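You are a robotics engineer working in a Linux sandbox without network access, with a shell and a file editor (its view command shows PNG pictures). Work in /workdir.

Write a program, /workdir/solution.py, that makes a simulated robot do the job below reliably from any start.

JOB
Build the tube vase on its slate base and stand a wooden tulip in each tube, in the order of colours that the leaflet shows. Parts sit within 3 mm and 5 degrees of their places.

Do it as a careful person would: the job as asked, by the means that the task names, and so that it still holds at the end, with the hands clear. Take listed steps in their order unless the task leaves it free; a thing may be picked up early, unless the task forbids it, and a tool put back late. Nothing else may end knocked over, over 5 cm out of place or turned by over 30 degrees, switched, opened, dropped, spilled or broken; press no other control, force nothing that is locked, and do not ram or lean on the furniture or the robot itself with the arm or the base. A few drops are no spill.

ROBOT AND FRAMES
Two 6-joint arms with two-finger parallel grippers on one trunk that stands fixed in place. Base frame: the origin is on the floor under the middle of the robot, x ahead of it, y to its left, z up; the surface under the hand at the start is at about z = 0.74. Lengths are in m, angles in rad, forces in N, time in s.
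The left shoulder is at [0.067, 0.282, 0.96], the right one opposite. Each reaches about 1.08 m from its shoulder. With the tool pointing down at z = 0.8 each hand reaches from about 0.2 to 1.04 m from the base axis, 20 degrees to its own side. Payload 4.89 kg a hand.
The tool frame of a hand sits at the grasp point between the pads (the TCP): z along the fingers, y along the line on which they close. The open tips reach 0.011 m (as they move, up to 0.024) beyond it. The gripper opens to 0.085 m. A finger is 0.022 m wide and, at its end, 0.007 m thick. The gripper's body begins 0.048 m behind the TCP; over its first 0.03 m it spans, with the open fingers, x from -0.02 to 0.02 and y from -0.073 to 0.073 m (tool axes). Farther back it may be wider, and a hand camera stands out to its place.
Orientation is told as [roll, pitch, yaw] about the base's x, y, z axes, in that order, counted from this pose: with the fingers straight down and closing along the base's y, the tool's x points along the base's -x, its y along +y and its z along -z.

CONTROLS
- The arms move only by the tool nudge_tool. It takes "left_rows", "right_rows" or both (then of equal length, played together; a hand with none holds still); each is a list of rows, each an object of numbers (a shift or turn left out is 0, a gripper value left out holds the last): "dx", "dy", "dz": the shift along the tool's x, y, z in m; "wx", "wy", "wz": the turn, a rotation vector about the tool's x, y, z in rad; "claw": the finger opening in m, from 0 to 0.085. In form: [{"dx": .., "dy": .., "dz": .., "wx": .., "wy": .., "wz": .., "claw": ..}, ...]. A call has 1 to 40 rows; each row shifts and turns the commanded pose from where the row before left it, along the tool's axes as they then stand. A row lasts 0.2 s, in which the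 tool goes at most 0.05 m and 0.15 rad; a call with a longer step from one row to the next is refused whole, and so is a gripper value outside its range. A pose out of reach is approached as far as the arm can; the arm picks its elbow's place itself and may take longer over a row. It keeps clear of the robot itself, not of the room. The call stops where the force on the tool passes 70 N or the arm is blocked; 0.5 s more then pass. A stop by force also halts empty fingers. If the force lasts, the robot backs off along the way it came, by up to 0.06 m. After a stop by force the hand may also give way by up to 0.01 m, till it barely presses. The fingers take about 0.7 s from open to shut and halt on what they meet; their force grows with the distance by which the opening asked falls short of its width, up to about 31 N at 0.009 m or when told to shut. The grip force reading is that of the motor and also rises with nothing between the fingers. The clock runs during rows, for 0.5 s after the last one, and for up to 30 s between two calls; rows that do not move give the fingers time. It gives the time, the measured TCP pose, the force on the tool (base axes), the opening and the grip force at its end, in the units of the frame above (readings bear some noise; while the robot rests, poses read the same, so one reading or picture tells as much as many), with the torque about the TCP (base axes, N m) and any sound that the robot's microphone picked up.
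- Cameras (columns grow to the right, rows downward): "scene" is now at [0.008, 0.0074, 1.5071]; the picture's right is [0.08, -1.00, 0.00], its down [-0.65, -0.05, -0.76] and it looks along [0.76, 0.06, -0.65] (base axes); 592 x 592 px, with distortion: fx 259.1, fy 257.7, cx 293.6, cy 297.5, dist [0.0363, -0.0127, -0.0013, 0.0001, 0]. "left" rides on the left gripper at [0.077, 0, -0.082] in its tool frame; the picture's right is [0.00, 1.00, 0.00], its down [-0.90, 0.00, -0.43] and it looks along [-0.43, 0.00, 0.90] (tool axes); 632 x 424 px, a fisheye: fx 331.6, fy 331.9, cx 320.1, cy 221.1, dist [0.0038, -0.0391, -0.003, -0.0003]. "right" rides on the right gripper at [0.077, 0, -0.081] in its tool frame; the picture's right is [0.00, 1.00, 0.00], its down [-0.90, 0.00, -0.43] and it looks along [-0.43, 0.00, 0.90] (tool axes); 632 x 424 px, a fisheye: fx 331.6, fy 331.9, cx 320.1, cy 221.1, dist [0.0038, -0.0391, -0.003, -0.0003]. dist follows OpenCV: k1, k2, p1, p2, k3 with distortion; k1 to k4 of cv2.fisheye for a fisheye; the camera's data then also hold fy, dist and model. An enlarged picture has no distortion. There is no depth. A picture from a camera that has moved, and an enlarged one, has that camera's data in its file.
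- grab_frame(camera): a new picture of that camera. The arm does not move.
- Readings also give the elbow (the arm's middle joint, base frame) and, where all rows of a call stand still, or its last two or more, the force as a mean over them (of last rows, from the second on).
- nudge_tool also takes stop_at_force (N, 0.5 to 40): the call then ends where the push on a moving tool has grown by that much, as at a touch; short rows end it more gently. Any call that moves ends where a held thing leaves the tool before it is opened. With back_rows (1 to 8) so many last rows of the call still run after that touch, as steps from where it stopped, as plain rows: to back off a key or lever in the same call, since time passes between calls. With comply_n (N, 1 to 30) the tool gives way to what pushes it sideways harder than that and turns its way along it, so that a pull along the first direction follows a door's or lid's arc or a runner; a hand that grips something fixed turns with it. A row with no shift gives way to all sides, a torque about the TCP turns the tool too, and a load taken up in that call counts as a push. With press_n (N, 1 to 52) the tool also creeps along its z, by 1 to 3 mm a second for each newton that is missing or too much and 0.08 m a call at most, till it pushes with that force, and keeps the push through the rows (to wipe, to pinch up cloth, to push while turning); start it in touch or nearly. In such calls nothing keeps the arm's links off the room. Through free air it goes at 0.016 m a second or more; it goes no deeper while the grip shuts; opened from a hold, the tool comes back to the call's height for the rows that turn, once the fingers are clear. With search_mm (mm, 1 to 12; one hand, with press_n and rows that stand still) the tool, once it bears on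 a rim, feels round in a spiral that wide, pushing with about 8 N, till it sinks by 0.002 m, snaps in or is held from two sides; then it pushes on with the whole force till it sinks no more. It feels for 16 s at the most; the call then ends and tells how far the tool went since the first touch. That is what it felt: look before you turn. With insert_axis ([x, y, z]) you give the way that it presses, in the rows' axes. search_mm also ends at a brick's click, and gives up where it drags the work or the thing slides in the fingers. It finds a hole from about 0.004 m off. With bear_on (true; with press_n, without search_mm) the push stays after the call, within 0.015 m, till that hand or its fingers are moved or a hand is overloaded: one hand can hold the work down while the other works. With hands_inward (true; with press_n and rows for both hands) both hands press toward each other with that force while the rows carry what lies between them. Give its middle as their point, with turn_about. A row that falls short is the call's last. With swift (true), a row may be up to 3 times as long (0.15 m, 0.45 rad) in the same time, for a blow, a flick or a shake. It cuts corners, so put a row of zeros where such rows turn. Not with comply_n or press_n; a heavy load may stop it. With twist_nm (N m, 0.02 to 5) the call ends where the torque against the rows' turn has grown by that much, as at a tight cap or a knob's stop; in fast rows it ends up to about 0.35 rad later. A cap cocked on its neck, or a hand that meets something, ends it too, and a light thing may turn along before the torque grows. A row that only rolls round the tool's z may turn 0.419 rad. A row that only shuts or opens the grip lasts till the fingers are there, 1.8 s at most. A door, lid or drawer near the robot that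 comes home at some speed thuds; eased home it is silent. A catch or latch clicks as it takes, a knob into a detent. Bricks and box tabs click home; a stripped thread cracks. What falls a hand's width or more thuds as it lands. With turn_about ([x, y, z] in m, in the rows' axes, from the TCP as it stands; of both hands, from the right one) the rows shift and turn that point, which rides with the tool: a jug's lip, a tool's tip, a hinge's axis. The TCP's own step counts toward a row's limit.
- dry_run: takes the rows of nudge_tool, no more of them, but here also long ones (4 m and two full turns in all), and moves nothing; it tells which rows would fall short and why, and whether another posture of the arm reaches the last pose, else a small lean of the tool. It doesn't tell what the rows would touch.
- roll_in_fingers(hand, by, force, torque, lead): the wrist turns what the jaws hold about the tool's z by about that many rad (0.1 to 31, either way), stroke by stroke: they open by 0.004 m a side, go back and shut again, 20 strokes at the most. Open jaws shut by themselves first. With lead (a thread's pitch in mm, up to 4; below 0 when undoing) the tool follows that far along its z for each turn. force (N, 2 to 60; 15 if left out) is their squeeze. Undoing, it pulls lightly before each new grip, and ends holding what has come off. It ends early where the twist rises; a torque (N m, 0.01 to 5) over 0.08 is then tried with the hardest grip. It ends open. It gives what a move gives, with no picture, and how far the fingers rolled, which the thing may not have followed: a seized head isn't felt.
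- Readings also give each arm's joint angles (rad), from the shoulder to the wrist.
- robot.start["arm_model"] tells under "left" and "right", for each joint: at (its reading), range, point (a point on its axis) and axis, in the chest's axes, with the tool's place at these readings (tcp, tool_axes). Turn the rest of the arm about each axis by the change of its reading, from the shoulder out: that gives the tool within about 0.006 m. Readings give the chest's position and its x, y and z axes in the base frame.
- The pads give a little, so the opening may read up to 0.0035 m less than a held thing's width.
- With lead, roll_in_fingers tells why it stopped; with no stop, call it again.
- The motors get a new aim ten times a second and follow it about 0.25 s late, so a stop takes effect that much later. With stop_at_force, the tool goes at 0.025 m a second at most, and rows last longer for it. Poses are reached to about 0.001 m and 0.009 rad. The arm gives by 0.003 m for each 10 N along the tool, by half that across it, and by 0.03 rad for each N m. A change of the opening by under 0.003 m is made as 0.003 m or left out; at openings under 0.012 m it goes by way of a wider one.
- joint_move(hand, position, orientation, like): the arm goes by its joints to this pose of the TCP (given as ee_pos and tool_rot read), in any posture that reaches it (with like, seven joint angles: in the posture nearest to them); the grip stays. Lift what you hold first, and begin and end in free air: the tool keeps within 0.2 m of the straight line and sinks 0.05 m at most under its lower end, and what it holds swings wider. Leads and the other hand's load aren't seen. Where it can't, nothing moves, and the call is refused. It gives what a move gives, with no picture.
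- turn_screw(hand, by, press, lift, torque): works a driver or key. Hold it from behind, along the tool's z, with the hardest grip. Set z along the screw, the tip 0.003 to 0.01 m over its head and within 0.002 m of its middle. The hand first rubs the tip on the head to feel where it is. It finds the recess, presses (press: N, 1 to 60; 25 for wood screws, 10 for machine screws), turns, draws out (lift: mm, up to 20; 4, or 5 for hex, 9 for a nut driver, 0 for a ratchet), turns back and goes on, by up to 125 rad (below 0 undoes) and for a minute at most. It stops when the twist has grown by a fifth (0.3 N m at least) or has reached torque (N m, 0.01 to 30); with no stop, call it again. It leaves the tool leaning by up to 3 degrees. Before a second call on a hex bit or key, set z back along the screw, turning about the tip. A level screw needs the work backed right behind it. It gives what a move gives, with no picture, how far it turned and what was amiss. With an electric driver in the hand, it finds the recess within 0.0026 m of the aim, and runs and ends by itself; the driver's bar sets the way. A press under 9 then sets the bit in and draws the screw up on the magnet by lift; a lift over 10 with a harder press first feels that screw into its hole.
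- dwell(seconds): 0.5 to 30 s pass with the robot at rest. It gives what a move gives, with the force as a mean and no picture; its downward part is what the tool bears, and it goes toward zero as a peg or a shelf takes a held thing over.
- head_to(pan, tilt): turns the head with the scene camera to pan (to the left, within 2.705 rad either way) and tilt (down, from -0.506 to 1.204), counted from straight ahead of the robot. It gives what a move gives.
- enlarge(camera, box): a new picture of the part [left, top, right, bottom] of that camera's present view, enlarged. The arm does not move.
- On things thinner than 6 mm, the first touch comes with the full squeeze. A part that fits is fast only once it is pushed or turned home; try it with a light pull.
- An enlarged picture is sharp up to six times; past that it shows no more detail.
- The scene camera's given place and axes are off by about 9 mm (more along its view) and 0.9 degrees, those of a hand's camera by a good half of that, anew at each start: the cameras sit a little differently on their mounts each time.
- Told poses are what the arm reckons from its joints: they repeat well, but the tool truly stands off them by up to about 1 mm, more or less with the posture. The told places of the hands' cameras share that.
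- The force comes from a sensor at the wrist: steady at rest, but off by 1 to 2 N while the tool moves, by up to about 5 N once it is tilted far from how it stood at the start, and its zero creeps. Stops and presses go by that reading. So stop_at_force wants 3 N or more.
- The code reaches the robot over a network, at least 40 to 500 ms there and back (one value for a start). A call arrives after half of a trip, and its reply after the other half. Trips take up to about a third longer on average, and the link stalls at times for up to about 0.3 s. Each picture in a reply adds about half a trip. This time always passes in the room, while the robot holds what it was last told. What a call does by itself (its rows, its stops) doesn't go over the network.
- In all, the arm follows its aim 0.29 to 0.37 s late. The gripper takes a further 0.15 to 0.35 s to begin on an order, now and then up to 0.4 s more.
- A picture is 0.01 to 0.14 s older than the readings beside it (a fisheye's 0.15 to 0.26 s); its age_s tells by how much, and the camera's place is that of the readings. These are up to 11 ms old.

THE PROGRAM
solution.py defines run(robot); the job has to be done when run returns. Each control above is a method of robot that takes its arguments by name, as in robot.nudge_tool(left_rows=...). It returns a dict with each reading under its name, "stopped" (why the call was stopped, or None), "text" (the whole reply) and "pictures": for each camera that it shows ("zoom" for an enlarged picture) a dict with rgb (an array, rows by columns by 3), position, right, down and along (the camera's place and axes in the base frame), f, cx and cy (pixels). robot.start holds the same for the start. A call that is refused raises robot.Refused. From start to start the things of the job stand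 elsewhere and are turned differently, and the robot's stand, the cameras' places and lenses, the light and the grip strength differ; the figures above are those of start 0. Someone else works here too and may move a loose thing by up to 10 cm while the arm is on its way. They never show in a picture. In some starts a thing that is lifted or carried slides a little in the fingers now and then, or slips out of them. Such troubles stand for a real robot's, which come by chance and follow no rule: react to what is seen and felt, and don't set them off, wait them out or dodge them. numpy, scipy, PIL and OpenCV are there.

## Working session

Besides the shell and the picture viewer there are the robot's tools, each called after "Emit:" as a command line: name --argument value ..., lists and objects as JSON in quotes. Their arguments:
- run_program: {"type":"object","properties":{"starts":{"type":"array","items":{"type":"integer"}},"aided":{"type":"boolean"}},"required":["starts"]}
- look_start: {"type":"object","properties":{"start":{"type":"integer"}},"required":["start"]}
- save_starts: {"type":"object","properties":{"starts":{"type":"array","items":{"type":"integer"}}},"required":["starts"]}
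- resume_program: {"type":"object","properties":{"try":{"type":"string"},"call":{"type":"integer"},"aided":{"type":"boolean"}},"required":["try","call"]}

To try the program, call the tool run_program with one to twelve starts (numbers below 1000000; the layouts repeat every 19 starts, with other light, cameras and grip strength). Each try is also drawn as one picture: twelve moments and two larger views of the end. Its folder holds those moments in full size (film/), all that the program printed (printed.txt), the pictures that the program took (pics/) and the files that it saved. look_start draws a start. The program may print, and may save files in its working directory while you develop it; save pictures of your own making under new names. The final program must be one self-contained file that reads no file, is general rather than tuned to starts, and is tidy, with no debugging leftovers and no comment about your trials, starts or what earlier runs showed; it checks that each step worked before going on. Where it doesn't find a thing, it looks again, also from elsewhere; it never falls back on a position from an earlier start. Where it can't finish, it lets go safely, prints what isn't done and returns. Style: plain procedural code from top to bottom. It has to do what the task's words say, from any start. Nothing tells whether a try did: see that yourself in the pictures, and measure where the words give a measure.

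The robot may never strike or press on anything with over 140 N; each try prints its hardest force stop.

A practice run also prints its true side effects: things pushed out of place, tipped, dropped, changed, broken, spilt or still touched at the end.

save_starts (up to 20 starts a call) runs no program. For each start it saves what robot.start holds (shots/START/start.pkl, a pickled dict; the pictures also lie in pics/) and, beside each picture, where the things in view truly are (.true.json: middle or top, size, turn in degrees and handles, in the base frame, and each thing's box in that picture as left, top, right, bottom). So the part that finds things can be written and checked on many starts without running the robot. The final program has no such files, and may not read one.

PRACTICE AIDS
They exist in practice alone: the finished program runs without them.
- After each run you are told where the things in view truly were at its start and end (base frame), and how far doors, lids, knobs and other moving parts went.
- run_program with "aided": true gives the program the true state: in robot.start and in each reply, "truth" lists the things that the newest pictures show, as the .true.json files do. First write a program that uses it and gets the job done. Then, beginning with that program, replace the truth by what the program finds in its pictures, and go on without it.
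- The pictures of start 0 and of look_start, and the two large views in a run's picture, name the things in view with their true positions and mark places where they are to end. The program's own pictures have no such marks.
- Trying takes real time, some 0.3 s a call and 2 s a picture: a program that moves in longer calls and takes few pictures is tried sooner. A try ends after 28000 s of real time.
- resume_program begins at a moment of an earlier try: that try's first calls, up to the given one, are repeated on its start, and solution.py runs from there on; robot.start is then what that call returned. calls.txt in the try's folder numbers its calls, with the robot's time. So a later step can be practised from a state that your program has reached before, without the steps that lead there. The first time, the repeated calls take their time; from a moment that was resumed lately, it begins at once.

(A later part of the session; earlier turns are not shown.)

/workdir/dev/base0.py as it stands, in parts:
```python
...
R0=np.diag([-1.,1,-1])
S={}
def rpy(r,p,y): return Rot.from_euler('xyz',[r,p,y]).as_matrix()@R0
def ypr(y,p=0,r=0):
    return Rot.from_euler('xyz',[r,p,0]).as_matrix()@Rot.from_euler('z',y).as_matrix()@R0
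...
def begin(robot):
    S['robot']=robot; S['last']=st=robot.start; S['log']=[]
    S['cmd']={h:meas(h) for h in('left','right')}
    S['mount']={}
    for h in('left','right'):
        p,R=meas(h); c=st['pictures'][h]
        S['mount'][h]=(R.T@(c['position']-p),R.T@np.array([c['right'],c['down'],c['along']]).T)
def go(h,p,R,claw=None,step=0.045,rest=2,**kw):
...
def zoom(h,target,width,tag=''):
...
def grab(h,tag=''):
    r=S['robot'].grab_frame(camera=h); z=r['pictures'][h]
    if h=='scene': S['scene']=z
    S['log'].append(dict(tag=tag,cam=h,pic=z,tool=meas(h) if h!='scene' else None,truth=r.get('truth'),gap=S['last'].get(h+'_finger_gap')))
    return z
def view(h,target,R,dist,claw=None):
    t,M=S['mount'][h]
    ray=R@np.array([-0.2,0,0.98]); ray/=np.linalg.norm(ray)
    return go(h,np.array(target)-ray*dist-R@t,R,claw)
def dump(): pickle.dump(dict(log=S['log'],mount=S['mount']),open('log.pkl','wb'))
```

```bash
cd /workdir/runs/003_start0; ls; head -8 printed.txt; cat > /workdir/dev/sheet.py <<'E'
import sys,pickle,cv2,numpy as np
def sheet(ims,out,cols=3,size=520):
    ims=[cv2.resize(x,(size,int(size*x.shape[0]/x.shape[1])),interpolation=cv2.INTER_AREA if x.shape[1]>size else cv2.INTER_CUBIC) for x in ims]
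    H=max(x.shape[0] for x in ims)
    ims=[np.pad(x,((0,H-x.shape[0]),(0,0),(0,0))) for x in ims]
    while len(ims)%cols: ims.append(ims[0]*0)
    cv2.imwrite(out,np.vstack([np.hstack(ims[i:i+cols]) for i in range(0,len(ims),cols)]))
if __name__=='__main__':
    L=pickle.load(open(sys.argv[1],'rb'))['log']
    idx=eval(sys.argv[2]); 
    sheet([L[i]['pic']['rgb'][:,:,::-1] for i in idx],'/workdir/v/a.png',int(sys.argv[3]),int(sys.argv[4]))
E
python3 /workdir/dev/sheet.py log.pkl "[7,9,10,11,12,13,14,15,16]" 3 520
```

```text
calls.txt
film
film.png
log.pkl
pics
printed.txt
solution.py
left to [0.55 0.33 1.1 ] err mm [ 0.   0.1 -0.1] mrad [ 0.  0. -2.] F [0.2, 0.0, 0.4] gap 0.0851 None []
right to [ 0.7005 -0.0108  0.9914] err mm [ 0.  -0.  -0.2] mrad [-2.  2.  0.] F [0.2, -0.3, -0.1] gap 0.0851 None []
zoom cal [147, 0, 493, 314] 438.1 316.1 447.6
right to [6.908e-01 5.000e-04 9.914e-01] err mm [0.2 0.1 0.1] mrad [0. 4. 1.] F [0.6, 0.0, -0.2] gap 0.0851 None []
zoom cal [145, 0, 492, 313] 436.3 319.7 448.6
right to [ 0.6908 -0.0944  0.9764] err mm [-0.1  0.2  0.1] mrad [ 0.  -4.   1.4] F [0.7, 0.8, -0.7] gap 0.0851 None []
zoom cal [147, 0, 493, 313] 438.1 316.1 448.4
right to [ 0.5835 -0.0108  0.9669] err mm [-0.5  0.2  0.3] mrad [-2.6 -6.   3.6] F [0.9, -0.6, -0.8] gap 0.0851 None []
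```

View /workdir/v/a.png

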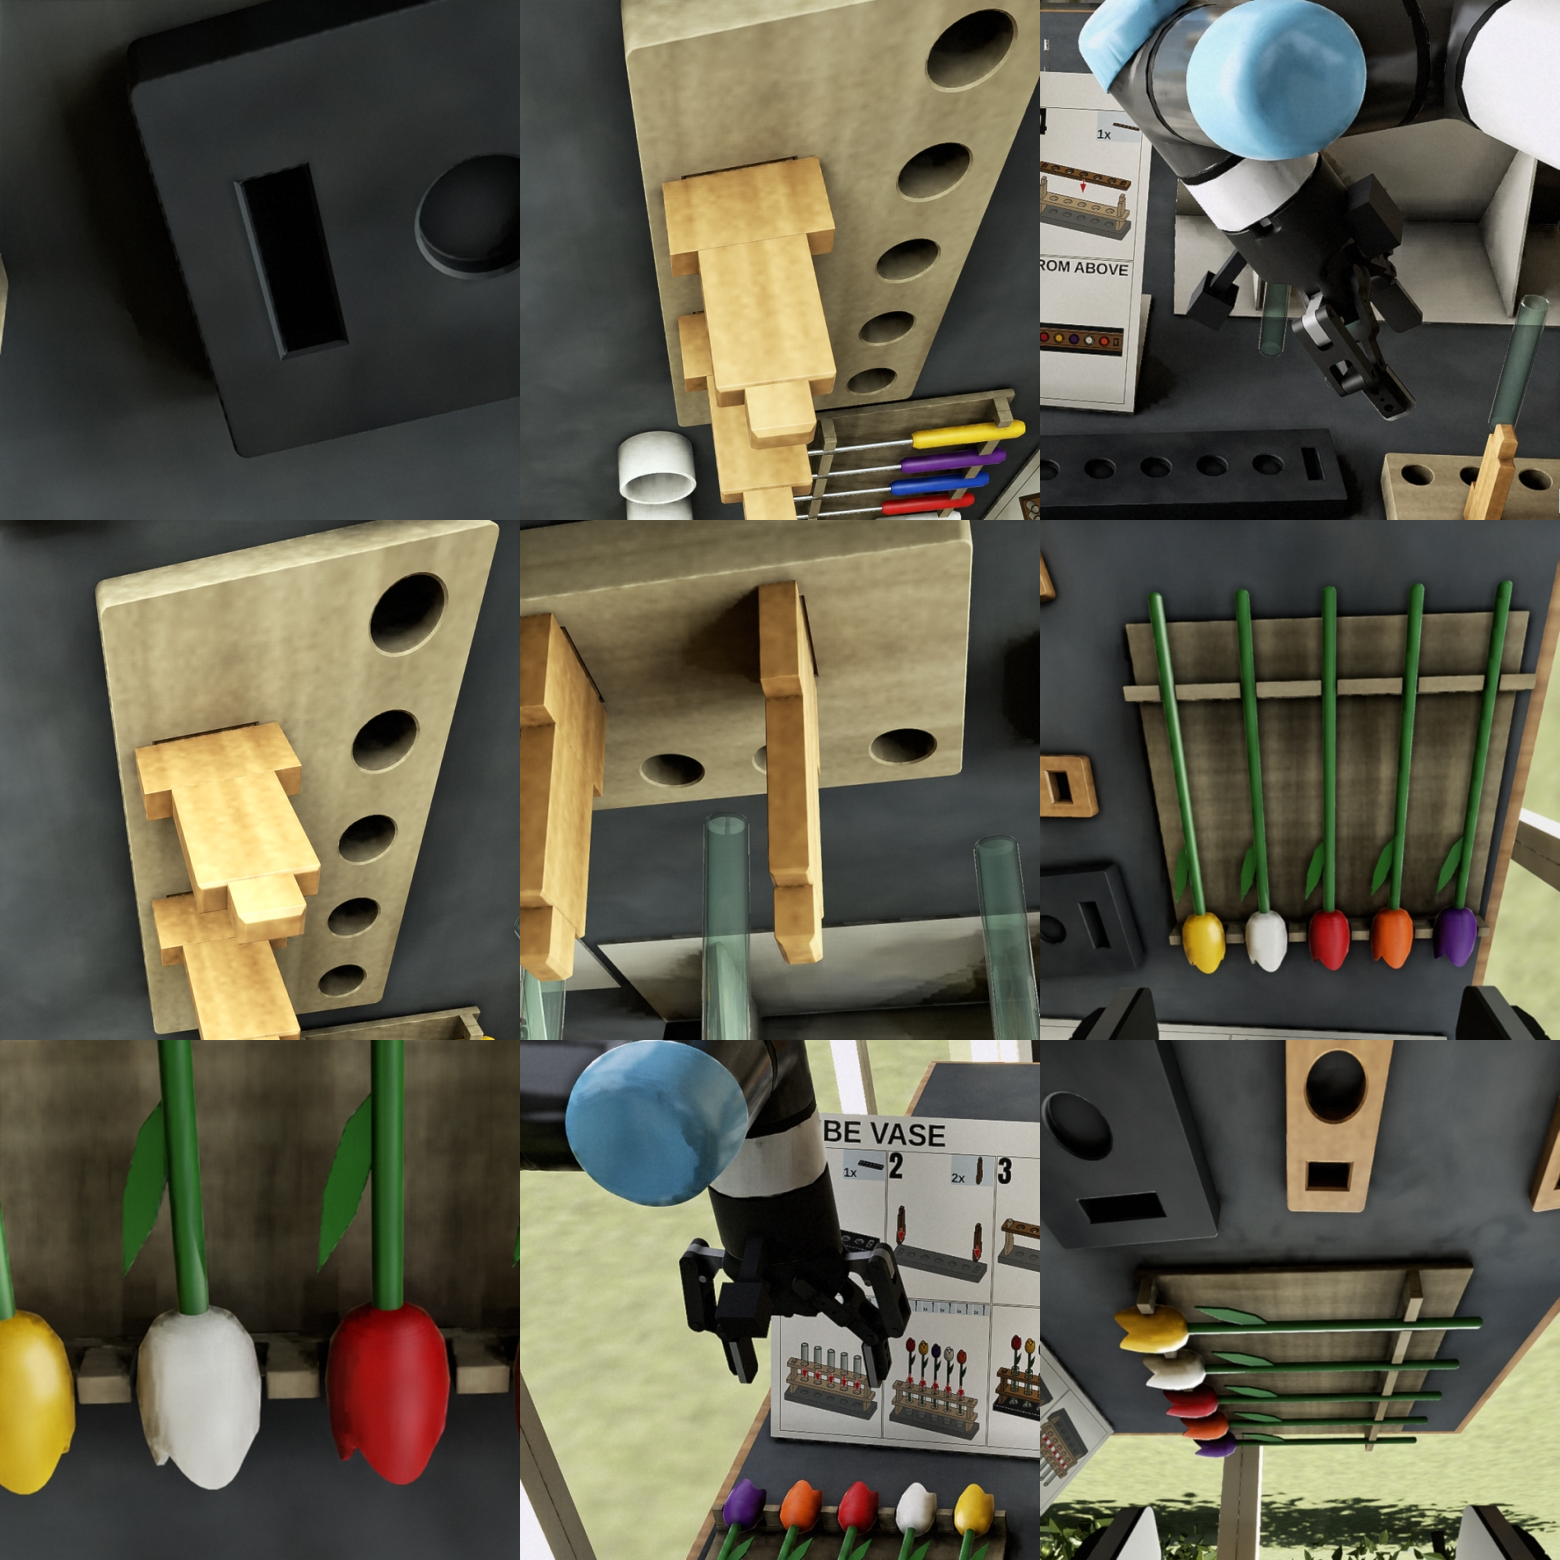

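```bash
cd /workdir; cat > dev/ef.py <<'E'
import numpy as np, cv2, pickle
from scipy.spatial.transform import Rotation as Rot
from scipy.optimize import least_squares
from scipy.ndimage import map_coordinates
def axes(c): 
    A=np.array([c['right'],c['down'],c['along']]).T
    u,_,v=np.linalg.svd(A); return u@v
def campose(c,cal):
    A=axes(c); return c['position']+A@cal[:3], A@Rot.from_rotvec(cal[3:]).as_matrix()
def proj(c,cal,P):
    C,A=campose(c,cal); q=(P-C)@A
    return q[:,:2]/q[:,2:]*c['f']+[c['cx'],c['cy']]
def seg(a,b,step=0.003,trim=0.002):
    a=np.array(a,float);b=np.array(b,float);L=np.linalg.norm(b-a);t=(b-a)/L
    s=np.linspace(trim,L-trim,max(2,int(L/step)))
    return np.hstack([a+s[:,None]*t,np.tile(t,(len(s),1))])
def circ(c,r,n=24):
    a=np.arange(n)*2*np.pi/n
    return np.c_[c[0]+r*np.cos(a),c[1]+r*np.sin(a),np.full(n,c[2]),-np.sin(a),np.cos(a),0*a]
def rect(cx,cy,z,lx,ly,n=None):
    p=[(cx-lx/2,cy-ly/2,z),(cx+lx/2,cy-ly/2,z),(cx+lx/2,cy+ly/2,z),(cx-lx/2,cy+ly/2,z)]
    return np.vstack([seg(p[i],p[(i+1)%4]) for i in range(4)])
def place(E,x,y,z,yaw):
    R=Rot.from_euler('z',yaw).as_matrix(); return np.hstack([E[:,:3]@R.T+[x,y,z],E[:,3:]@R.T])
def search(c,cal,E,rng):
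    uv=proj(c,cal,E[:,:3]); t=proj(c,cal,E[:,:3]+1e-4*E[:,3:])-uv; t/=np.linalg.norm(t,axis=1)[:,None]; n=np.c_[-t[:,1],t[:,0]]
    if 'g' not in c: c['g']=cv2.GaussianBlur(c['rgb'].astype(np.float32),(0,0),0.7)
    s=np.arange(-rng-1,rng+1.01,0.5)
    G=0
    for o in(-1.5,0,1.5):
        q=uv[:,None]+s[None,:,None]*n[:,None]+o*t[:,None]
        G=G+cv2.remap(c['g'],q[...,0].astype(np.float32),q[...,1].astype(np.float32),cv2.INTER_LINEAR)
    g=np.linalg.norm(G[:,2:]-G[:,:-2],axis=2)/3; s=s[1:-1]
    k=np.argmax(g[:,1:-1],1)+1; i=np.arange(len(k))
    a,b,d=g[i,k-1],g[i,k],g[i,k+1]
    off=s[k]+0.25*(a-d)/np.minimum(a-2*b+d,-1e-6)
    ok=(b>=a)&(b>=d)&(b>3)&(uv>3).all(1)&(uv<628).all(1)
    return uv+off[:,None]*n,n,ok
def rectify(c,cal,o,ex,ey,w,h,res):
    u,v=np.meshgrid((np.arange(int(w/res)+1)*res-w/2),(np.arange(int(h/res)+1)*res-h/2))
    P=np.array(o)+u[...,None]*np.array(ex)+v[...,None]*np.array(ey)
    q=proj(c,cal,P.reshape(-1,3)).reshape(*u.shape,2).astype(np.float32)
    return cv2.remap(c['rgb'],q[...,0],q[...,1],cv2.INTER_CUBIC)
def grid(im,res,step=0.005):
    im=im.copy(); h,w=im.shape[:2]
    for k in range(-60,61):
        x=int(round((w-1)/2+k*step/res)); y=int(round((h-1)/2+k*step/res))
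        col=(255,0,0) if k==0 else (0,255,255) if k%2==0 else (0,160,255)
        if 0<=x<w: im[::6,x]=col; cv2.putText(im,str(int(round(k*step*1e3))),(x-8,12),0,0.35,(255,255,255),1)
        if 0<=y<h: im[y,::6]=col; cv2.putText(im,str(int(round(-k*step*1e3))),(0,y+4),0,0.35,(255,255,255),1)
    return im
E
cat > dev/cal1.py <<'E'
from ef import *
L=pickle.load(open('../runs/003_start0/log.pkl','rb'))['log']
pics=[l['pic'] for l in L if l['tag']=='cal']
def rail(w,r,pitch):
    return np.vstack([rect(0,0,0,w,0.308)]+[circ((0,k*pitch,0),r) for k in range(-2,3)])
def build(p):
    return np.vstack([place(rail(0.042,p[13],p[14]),p[6],p[7],p[12],p[8]),place(rail(0.056,p[13],p[14]),p[9],p[10],p[12],p[11])])
p=np.array([0,0,0,0,0,0,0.69,-0.01,np.radians(-1),0.582,-0.011,np.radians(11),0.752,0.0135,0.052])
for rng in (14,12,10,8,6,4,3,2,2,2):
    M=[search(c,p[:6],build(p),rng) for c in pics]
    def res(p):
        E=build(p)
        return np.concatenate([(((proj(c,p[:6],E[:,:3])-m[0])*m[1]).sum(1))[m[2]] for c,m in zip(pics,M)])
    r=least_squares(res,p,loss='cauchy',f_scale=max(0.4,rng/6),x_scale=0.001); p=r.x
    print(rng,np.median(abs(r.fun)).round(2),(p*1e3).round(2))
np.save('p.npy',p)
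for c in pics:
    def one(q):
        return (((proj(c,p[:6],build(p)[:,:3]+q)-m[0])*m[1]).sum(1))[m[2]]
    m=search(c,p[:6],build(p),2)
    print((least_squares(one,np.zeros(3),loss='cauchy',f_scale=0.4,x_scale=0.001).x*1e3).round(2))
E
cd dev; python3 cal1.py
```

```text
14 0.39 [-5.1200e+00  1.8000e-01  1.4200e+00 -2.2600e+00  3.3200e+00  1.9500e+00
  6.8951e+02 -8.4700e+00 -2.2000e+01  5.8115e+02 -1.0040e+01  1.9525e+02
  7.5187e+02  1.2530e+01  4.8260e+01]
12 0.33 [-5.6400e+00  6.1000e-01  1.7400e+00 -8.9000e-01  5.3500e+00 -7.0000e-02
  6.8952e+02 -8.3400e+00 -1.9530e+01  5.8122e+02 -1.0160e+01  1.9807e+02
  7.5192e+02  1.2980e+01  4.8020e+01]
10 0.33 [-5.6000e+00  7.0000e-01  1.8300e+00 -5.7000e-01  5.2600e+00 -1.0000e-01
  6.8951e+02 -8.3300e+00 -1.9600e+01  5.8123e+02 -1.0140e+01  1.9804e+02
  7.5192e+02  1.2970e+01  4.8010e+01]
8 0.33 [-5.6200e+00  6.6000e-01  1.8700e+00 -6.5000e-01  5.3900e+00 -4.2000e-01
  6.8951e+02 -8.3200e+00 -1.9250e+01  5.8124e+02 -1.0170e+01  1.9836e+02
  7.5189e+02  1.2970e+01  4.8010e+01]
6 0.32 [-5.6300e+00  6.7000e-01  1.9000e+00 -6.0000e-01  5.4900e+00 -7.1000e-01
  6.8951e+02 -8.3200e+00 -1.8950e+01  5.8125e+02 -1.0190e+01  1.9861e+02
  7.5189e+02  1.2970e+01  4.8000e+01]
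4 0.32 [-5.6600e+00  6.3000e-01  1.9000e+00 -7.0000e-01  5.7700e+00 -1.4500e+00
  6.8952e+02 -8.3100e+00 -1.8200e+01  5.8126e+02 -1.0270e+01  1.9931e+02
  7.5188e+02  1.2970e+01  4.8000e+01]
3 0.32 [-5.6900e+00  6.0000e-01  1.9000e+00 -7.9000e-01  6.0700e+00 -2.2700e+00
  6.8952e+02 -8.3100e+00 -1.7380e+01  5.8127e+02 -1.0350e+01  2.0010e+02
  7.5186e+02  1.2970e+01  4.8000e+01]
2 0.32 [-5.7200e+00  5.6000e-01  1.9000e+00 -8.7000e-01  6.3500e+00 -2.9900e+00
  6.8952e+02 -8.3100e+00 -1.6660e+01  5.8127e+02 -1.0420e+01  2.0081e+02
  7.5184e+02  1.2970e+01  4.8000e+01]
2 0.32 [-5.7300e+00  5.5000e-01  1.9100e+00 -8.8000e-01  6.3700e+00 -2.9900e+00
  6.8952e+02 -8.3100e+00 -1.6640e+01  5.8127e+02 -1.0430e+01  2.0082e+02
  7.5183e+02  1.2970e+01  4.8000e+01]
2 0.32 [-5.7200e+00  5.5000e-01  1.9100e+00 -8.9000e-01  6.3600e+00 -3.0000e+00
  6.8952e+02 -8.3100e+00 -1.6640e+01  5.8127e+02 -1.0420e+01  2.0082e+02
  7.5183e+02  1.2970e+01  4.8000e+01]
[ 0.21  0.2  -0.12]
[0.21 0.14 0.51]
[-0.14  0.05 -0.09]
[ 0.32 -0.2  -0.98]
[-0.1   0.37 -0.2 ]
[ 0.17 -0.6  -0.03]
[-0.08 -0.33  0.92]
```

```bash
cd /workdir/dev; cat > meas1.py <<'E'
from ef import *
from sheet import sheet
L=pickle.load(open('../runs/003_start0/log.pkl','rb'))['log']
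p=np.load('p.npy'); cal=p[:6]
def ax(y): return np.array([np.cos(y),np.sin(y),0]),np.array([-np.sin(y),np.cos(y),0])
ims=[]
ex,ey=ax(np.radians(5)); o=np.array([0.812,-0.001,0.764])
def gam(im): return (255*(im/255.)**0.5).astype(np.uint8)
ims.append(grid(gam(rectify(L[7]['pic'],cal,o-0.125*ey,-ey,-ex,0.1,0.1,0.000135)),0.000135))
ims.append(grid(rectify(L[9]['pic'],cal,[0.733,-0.249,0.83],[1,0,0],[0,0,-1],0.13,0.13,0.000175),0.000175))
sheet([x[:,:,::-1] for x in ims],'../v/a.png',2,741)
E
python3 meas1.py
```

```text
(no output)
```

View /workdir/v/a.png

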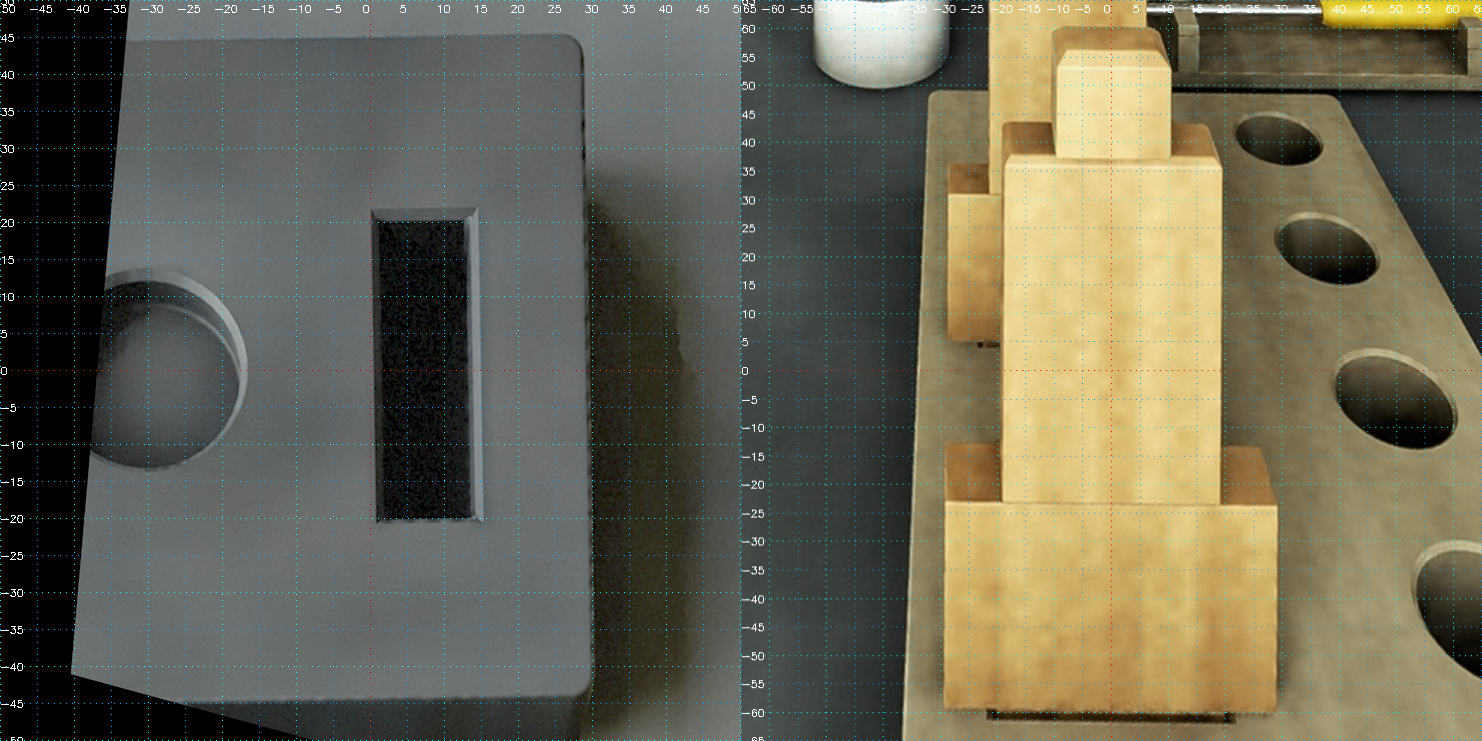

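```bash
cd /workdir; cat > dev/m2.py <<'E'
def run(robot):
    begin(robot)
    go('left',[0.42,0.31,1.12],R0)
    go('right',[0.45,-0.55,1.12],R0)
    S['robot'].head_to(pan=0.0,tilt=0.65)
    grab('scene','full')
    zoom('scene',[0.76,0.13,0.8],0.8,'sceneL')
    zoom('scene',[0.8,-0.22,0.8],0.8,'sceneR')
    zoom('scene',[1.0,0.2,0.85],0.55,'leaflet')
    for T,R,d in [([0.72,0.03,0.75],ypr(0,-0.3,0),0.45),([0.8,-0.25,0.8],ypr(0,-0.55,0),0.45),([0.78,-0.2,0.8],ypr(0.5,-0.3,0.4),0.45)]:
        view('right',T,R,d); grab('right','fish'); zoom('right',T,0.7,'survey')
    go('right',[0.45,-0.55,1.12],R0)
    T=[0.73,0.35,0.77]
    view('left',T,ypr(0,-0.2,-0.3),0.4); zoom('left',T,0.5,'tulips')
    T=[0.95,0.15,0.83]
    view('left',T,ypr(0,-0.7,0),0.4); zoom('left',T,0.5,'leafhand')
    dump()
E
cat dev/base0.py dev/m2.py | sed 's/^    print(h,.to.*$/    if r["stopped"] or np.abs(m[0]-p).max()>0.003 or any("leant" in k for k in r): print(r["text"][-300:])/; /print(.zoom/d' > solution.py
```

```text
(no output)
```

Emit:
run_program --starts '[0,7]' --aided true

```text
start 0: the program ran to its end; ended at 24 s after 21 calls; force stops 0; side effects: none; picture: runs/004_start0/film.png
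truly, at the start (base frame, m): slate base middle [0.812, -0.001, 0.752], turned -85.0 degrees; oak upright middle [0.733, -0.255, 0.822], turned -90.0 degrees; oak upright middle [0.733, -0.335, 0.822], turned -90.0 degrees; wide rail middle [0.582, -0.011, 0.746], turned -79.0 degrees; narrow rail middle [0.69, -0.01, 0.746], turned -91.0 degrees; glass tube middle [0.928, -0.416, 0.809], turned 147.0 degrees; wooden tulip middle [0.706, 0.317, 0.77], turned -89.0 degrees; glass tube middle [0.567, -0.292, 0.809], turned -15.0 degrees; wooden tulip middle [0.708, 0.217, 0.77], turned -89.0 degrees; glass tube middle [0.964, -0.171, 0.809], turned 4.0 degrees; wooden tulip middle [0.704, 0.417, 0.77], turned -89.0 degrees; glass tube middle [1.011, -0.11, 0.809], turned 21.0 degrees; wooden tulip middle [0.707, 0.267, 0.77], turned -89.0 degrees; glass tube middle [0.909, -0.313, 0.809], turned 136.0 degrees; wooden tulip middle [0.705, 0.367, 0.77], turned -89.0 degrees; tulip rest middle [0.704, 0.318, 0.756], turned -89.0 degrees
truly, at the end (base frame, m): slate base middle [0.812, -0.001, 0.752], turned -85.0 degrees; oak upright middle [0.733, -0.255, 0.822], turned -90.0 degrees; oak upright middle [0.733, -0.335, 0.822], turned -90.0 degrees; wide rail middle [0.582, -0.011, 0.746], turned -79.0 degrees; narrow rail middle [0.69, -0.01, 0.746], turned -91.0 degrees; glass tube middle [0.928, -0.416, 0.809], turned 147.0 degrees; wooden tulip middle [0.706, 0.317, 0.77], turned -89.0 degrees; glass tube middle [0.567, -0.292, 0.809], turned -15.0 degrees; wooden tulip middle [0.708, 0.217, 0.77], turned -89.0 degrees; glass tube middle [0.964, -0.171, 0.809], turned 4.0 degrees; wooden tulip middle [0.704, 0.417, 0.77], turned -89.0 degrees; glass tube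 middle [1.011, -0.11, 0.809], turned 21.0 degrees; wooden tulip middle [0.707, 0.267, 0.77], turned -89.0 degrees; glass tube middle [0.909, -0.313, 0.809], turned 136.0 degrees; wooden tulip middle [0.705, 0.367, 0.77], turned -89.0 degrees; tulip rest middle [0.704, 0.318, 0.756], turned -89.0 degrees
t forearm leant on something, up to 60 N
chest position: [-0.0003, -0.0001, 0.9602]
chest axes: [[1.0, 0.0, 0.0002], [0.0, 1.0, 0.0003], [-0.0002, -0.0003, 1.0]]
head pan, tilt: [0.0, 0.649]
stops so far: 1
stopped in row 7 (left hand): the arm was blocked; the commanded pose is now the measured one
bow: [-0.0181, -0.3519, 1.372]
left joints allow a turn about the tool's z of: [3.142, -2.793]
the left forearm leant on something, up to 11 N
chest position: [-0.0001, 0.0001, 0.9602]
chest axes: [[1.0, -0.0001, 0.0], [0.0001, 1.0, 0.0], [0.0, 0.0, 1.0]]
head pan, tilt: [0.0, 0.649]
stops so far: 1

start 7: the program ran to its end; ended at 25 s after 21 calls; force stops 0; side effects: none; picture: runs/004_start7/film.png
truly, at the start (base frame, m): slate base middle [0.897, 0.041, 0.752], turned -86.0 degrees; oak upright middle [0.833, -0.205, 0.822], turned -90.0 degrees; oak upright middle [0.833, -0.285, 0.822], turned -90.0 degrees; wide rail middle [0.7, 0.045, 0.746], turned -91.0 degrees; narrow rail middle [0.788, 0.028, 0.746], turned -89.0 degrees; glass tube middle [0.636, -0.02, 0.809], turned -14.0 degrees; wooden tulip middle [0.786, 0.363, 0.77], turned -85.0 degrees; glass tube middle [1.031, -0.204, 0.809], turned -76.0 degrees; wooden tulip middle [0.795, 0.264, 0.77], turned -85.0 degrees; glass tube middle [0.966, -0.402, 0.809], turned 22.0 degrees; wooden tulip middle [0.777, 0.463, 0.77], turned -85.0 degrees; glass tube middle [0.708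, -0.212, 0.809], turned 12.0 degrees; wooden tulip middle [0.791, 0.313, 0.77], turned -85.0 degrees; glass tube middle [0.684, -0.155, 0.809], turned -82.0 degrees; wooden tulip middle [0.782, 0.413, 0.77], turned -85.0 degrees; tube block middle [0.865, -0.265, 0.756], turned -90.0 degrees
truly, at the end (base frame, m): slate base middle [0.897, 0.041, 0.752], turned -86.0 degrees; oak upright middle [0.833, -0.205, 0.822], turned -90.0 degrees; oak upright middle [0.833, -0.285, 0.822], turned -90.0 degrees; wide rail middle [0.7, 0.045, 0.746], turned -91.0 degrees; narrow rail middle [0.788, 0.028, 0.746], turned -89.0 degrees; glass tube middle [0.636, -0.02, 0.809], turned -14.0 degrees; wooden tulip middle [0.786, 0.363, 0.77], turned -85.0 degrees; glass tube middle [1.031, -0.204, 0.809], turned -76.0 degrees; wooden tulip middle [0.795, 0.264, 0.77], turned -85.0 degrees; glass tube middle [0.966, -0.402, 0.809], turned 22.0 degrees; wooden tulip middle [0.777, 0.463, 0.77], turned -85.0 degrees; glass tube middle [0.708, -0.212, 0.809], turned 12.0 degrees; wooden tulip middle [0.791, 0.313, 0.77], turned -85.0 degrees; glass tube middle [0.684, -0.155, 0.809], turned -82.0 degrees; wooden tulip middle [0.782, 0.413, 0.77], turned -85.0 degrees; tulip rest middle [0.784, 0.364, 0.756], turned -85.0 degrees
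```

```bash
cd /workdir/dev; cat > t1.py <<'E'
import pickle,numpy as np
from base0 import rpy
def joints(side,p,R):
    s=1 if side=='left' else -1
    B=np.array([0.06,0.42*s,0.96]); z=R[:,2]; W2=p-0.242*z; d=W2-B
    pan=np.arctan2(d[1],d[0])+s*np.arcsin(0.1333/np.hypot(*d[:2]))
    u=np.array([np.cos(pan),np.sin(pan),0]); n=np.array([-u[1],u[0],0])
    a5=np.cross(z,n); a5/=np.linalg.norm(a5)
    W1=W2-0.1*a5+s*0.1333*n
    return pan,W1,a5,W1+s*0.06*n
L=pickle.load(open('../runs/004_start0/log.pkl','rb'))['log']
for l in L[-2:]: print(l['tool'][0],joints('left',*l['tool']))
print(joints('left',np.array([0.617,0.4546,1.0742]),rpy(0,0,0)))
print(joints('left',np.array([0.67,0.3169,0.9954]),rpy(0,0,0)))
E
python3 t1.py; python3 sheet.py ../runs/004_start7/log.pkl "[1,2,3,5,7,9,10,11,0]" 3 520
```

```text
[0.605  0.4056 1.0758] (np.float64(0.3390912277016585), array([0.4333496 , 0.5516859 , 1.30370517]), array([0.941499  , 0.33208056, 0.05746423]), array([0.41339179, 0.60826934, 1.30370517]))
[0.7475 0.15   1.0657] (np.float64(-0.2433781508636713), array([0.54861249, 0.29867745, 1.18745975]), array([ 0.75109433, -0.18649682,  0.6333058 ]), array([0.56307144, 0.35690922, 1.18745975]))
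(np.float64(0.30322777551082114), array([0.48175855, 0.55195831, 1.3162    ]), array([0.95437764, 0.29860227, 0.        ]), array([0.46384242, 0.60922097, 1.3162    ]))
(np.float64(0.04973771809599209), array([0.56349636, 0.44506343, 1.2374    ]), array([0.99876333, 0.04971721, 0.        ]), array([0.56051333, 0.50498923, 1.2374    ]))
```

View /workdir/v/a.png

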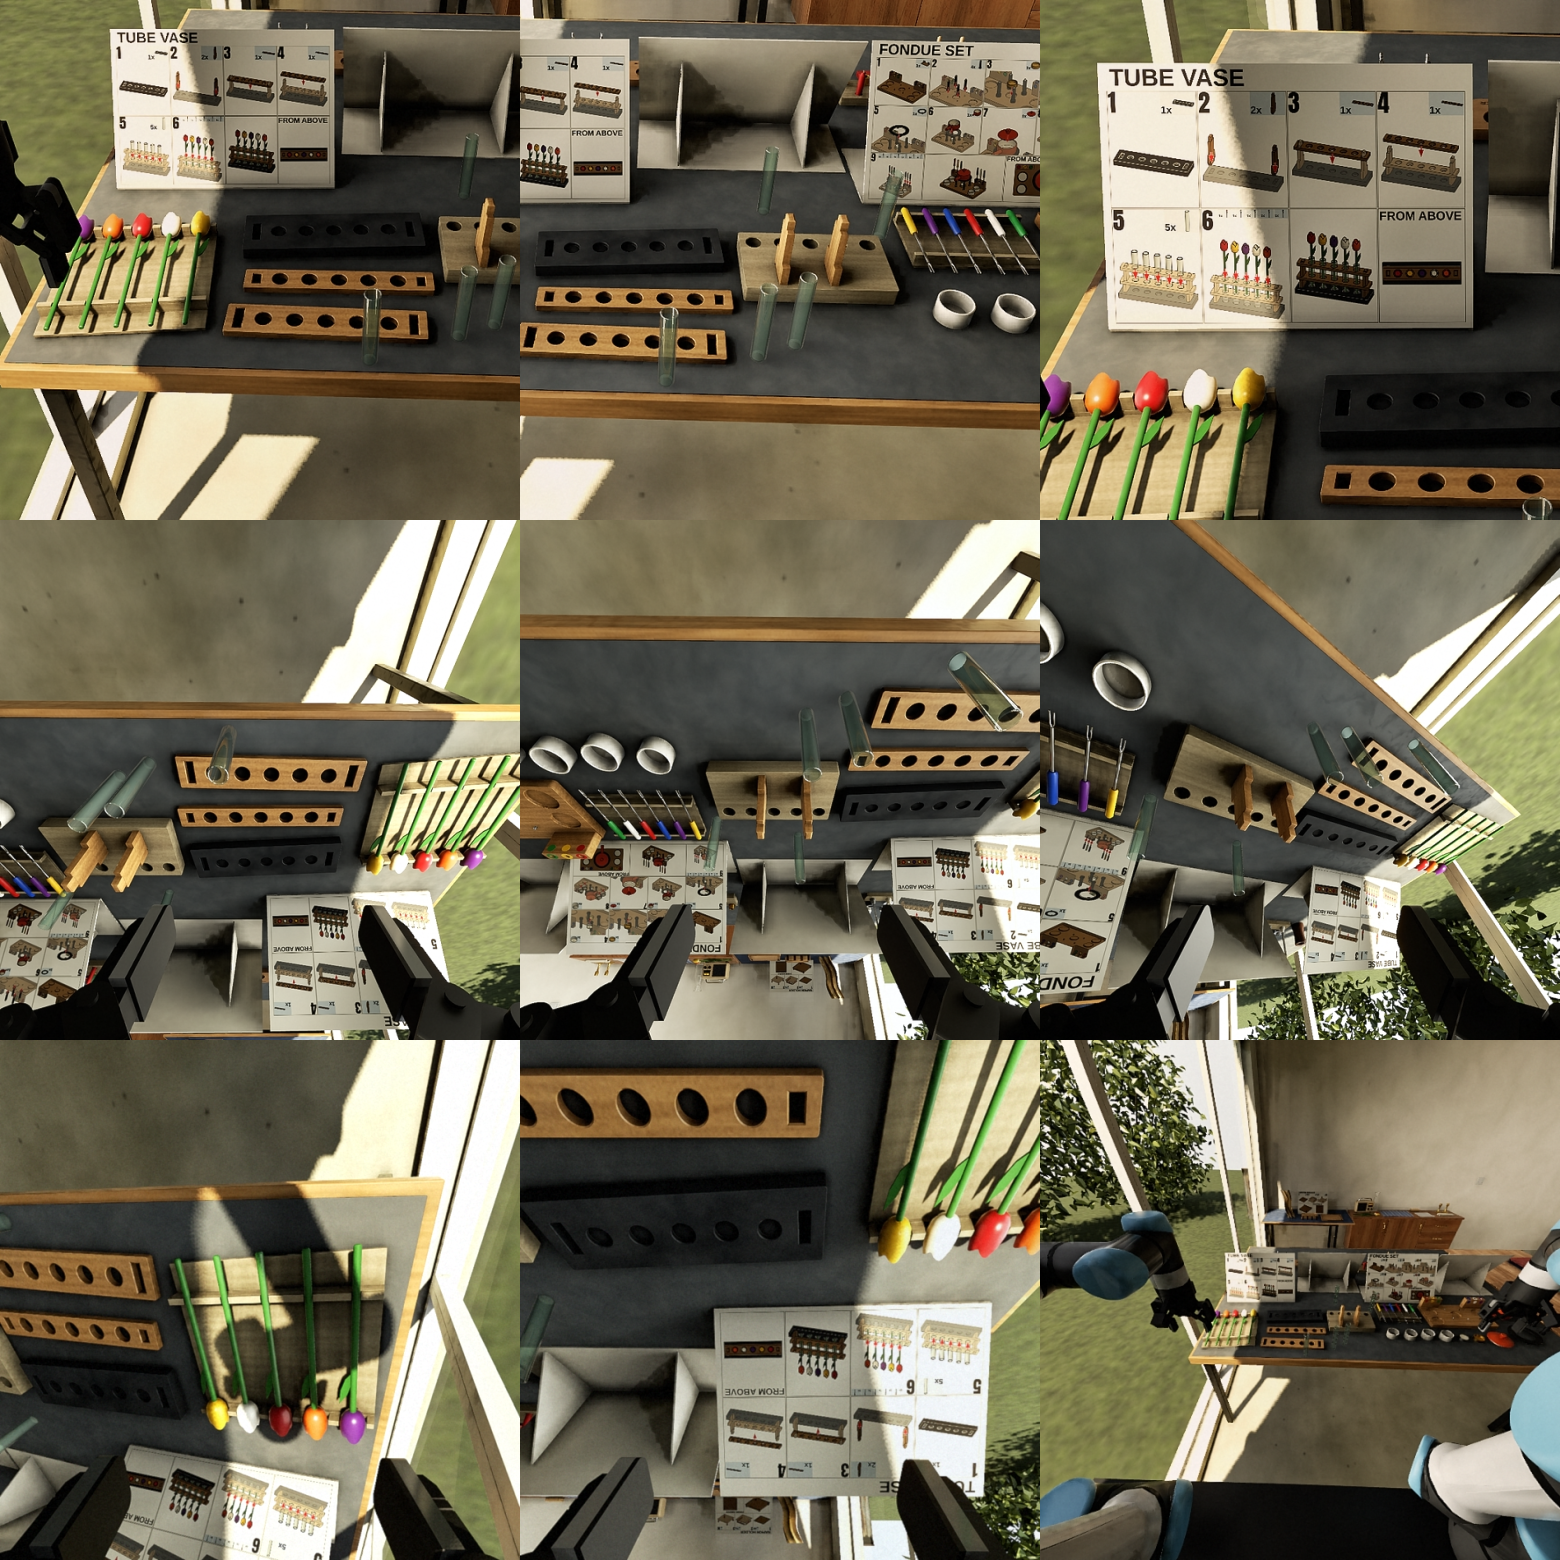

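```bash
cd /workdir/dev; cat > t2.py <<'E'
from ef import *
from sheet import sheet
L=pickle.load(open('../runs/004_start7/log.pkl','rb'))['log']
def rail(w): return np.vstack([rect(0,0,0,w,0.308)]+[circ((0,k*0.048,0),0.013) for k in range(-2,3)])
E=np.vstack([place(rail(0.042),0.788,0.028,0.752,np.radians(1)),place(rail(0.056),0.7,0.045,0.752,np.radians(-1))])
def calib(pics):
    best=None
    for a in np.arange(-0.03,0.031,0.004):
        for b in np.arange(-0.03,0.031,0.004):
            cal=np.array([0,0,0,a,b,0]); c=pics[0]
            uv=proj(c,cal,E[:,:3]).astype(np.float32)
            if 'm' not in c:
                g=cv2.GaussianBlur(c['rgb'][:,:,0].astype(np.float32),(0,0),1.5); c['m']=np.hypot(*np.gradient(g))
            s=cv2.remap(c['m'],uv[None,:,0],uv[None,:,1],1).sum()
            if best is None or s>best[0]: best=(s,cal)
    cal=best[1]
    for rng in (5,4,3,2,2):
        M=[search(c,cal,E,rng) for c in pics]
        def res(p): return np.concatenate([(((proj(c,p,E[:,:3])-m[0])*m[1]).sum(1))[m[2]&(m[0]<c['rgb'].shape[0]-3).all(1)] for c,m in zip(pics,M)]+[p[:3]/0.004,p[3:]/0.005])
        cal=least_squares(res,cal,loss='cauchy',f_scale=0.6,x_scale=0.001).x
    print((cal*1e3).round(1)); return cal
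cs=calib([L[1]['pic'],L[2]['pic']]); cr=calib([L[5]['pic'],L[7]['pic'],L[9]['pic']])
def ray(c,cal,u,v):
    k=c['rgb'].shape[1]/520; C,A=campose(c,cal); d=A@np.array([(u*k-c['cx'])/c['f'],(v*k-c['cy'])/c['f'],1]); return C,d/np.linalg.norm(d)
def onz(c,cal,u,v,z):
    C,d=ray(c,cal,u,v); return (C+d*(z-C[2])/d[2]).round(3)
def tri(*rs):
    A=sum(np.eye(3)-np.outer(d,d) for C,d in rs); b=sum((np.eye(3)-np.outer(d,d))@C for C,d in rs); return np.linalg.solve(A,b).round(3)
sL,sR,r1,r2=L[1]['pic'],L[2]['pic'],L[5]['pic'],L[7]['pic']
print('leaf BL,BR',onz(sL,cs,117,189,0.742),onz(sL,cs,334,187,0.742), onz(r1,cr,267,895-520,0.742))
print('leaf TR',tri(ray(sL,cs,334,30),ray(r1,cr,270,1031-520)))
print('fondue BL',onz(sR,cs,861-520,203,0.742),'TL',tri(ray(sR,cs,873-520,41),ray(r2,cr,729-520,958-520)))
print('back stand foot',onz(sR,cs,637-520,168,0.742),onz(sR,cs,845-520,171,0.742),'top',tri(ray(sR,cs,639-520,38),ray(r2,cr,905-520,950-520)))
print('table corner',onz(sL,cs,0,362,0.74),onz(sL,cs,178,8,0.74),onz(sL,cs,500,377,0.74))
print('panel',tri(ray(sL,cs,304,154),ray(r1,cr,291,921-520)),tri(ray(sL,cs,280,148),ray(r1,cr,309,926-520)),tri(ray(sL,cs,328,160),ray(r1,cr,273,916-520)))
L=pickle.load(open('../runs/003_start0/log.pkl','rb'))['log']
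a=grid(rectify(L[12]['pic'],np.zeros(6),[0.706,0.317,0.769],[1,0,0],[0,-1,0],0.28,0.07,0.0002),0.0002,0.01)
b=grid(rectify(L[15]['pic'],np.zeros(6),[0.708,0.217,0.769],[1,0,0],[0,0,-1],0.28,0.07,0.0002),0.0002,0.01)
cv2.imwrite('../v/a.png',np.vstack([a,b])[:,:,::-1])
E
python3 t2.py
```

```text
[-12.3 -15.4  -9.8  -0.7  -9.8 -27. ]
[-4.  -5.6  1.2  1.2  8.2 -2.6]
leaf BL,BR [1.024 0.462 0.742] [1.049 0.045 0.742] [1.049 0.047 0.742]
leaf TR [1.183 0.051 1.008]
fondue BL [ 1.065 -0.394  0.742] TL [ 1.17  -0.379  1.022]
back stand foot [1.163 0.033 0.742] [ 1.172 -0.387  0.742] top [1.132 0.039 1.022]
table corner [0.615 0.51  0.74 ] [1.913 0.542 0.74 ] [ 0.614 -0.208  0.74 ]
panel [1.045 0.102 0.82 ] [1.056 0.147 0.826] [1.054 0.059 0.802]
```

View /workdir/v/a.png

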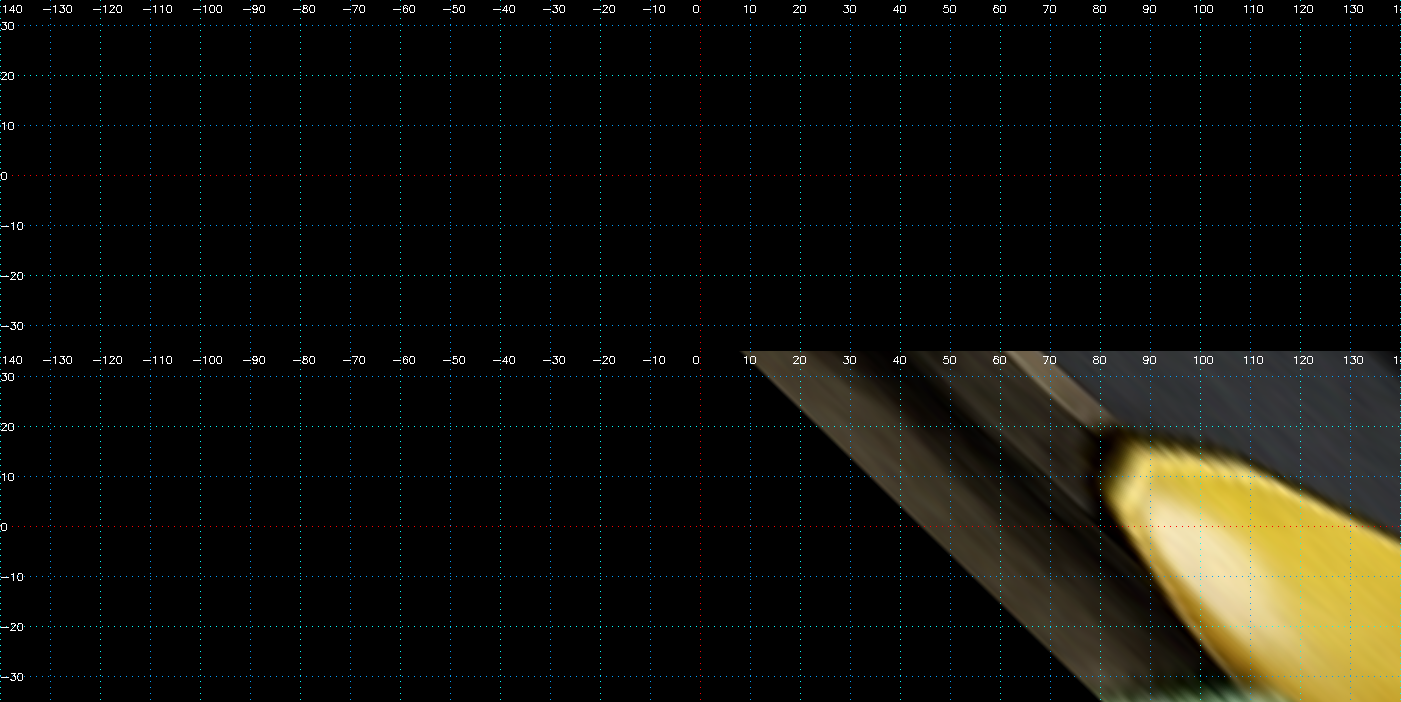

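```bash
cd /workdir/dev; cat > t3.py <<'E'
from ef import *
L=pickle.load(open('../runs/003_start0/log.pkl','rb'))['log']
T=[l['pic'] for l in L if l['tag']=='tulip']
a=grid(rectify(T[0],np.zeros(6),[0.706,0.317,0.769],[1,0,0],[0,-1,0],0.28,0.06,0.0002),0.0002,0.01)
b=grid(rectify(T[2],np.zeros(6),[0.708,0.217,0.769],[1,0,0],[0,0,-1],0.28,0.06,0.0002),0.0002,0.01)
cv2.imwrite('../v/a.png',np.vstack([a,b])[:,:,::-1])
E
python3 t3.py
```

```text
(no output)
```

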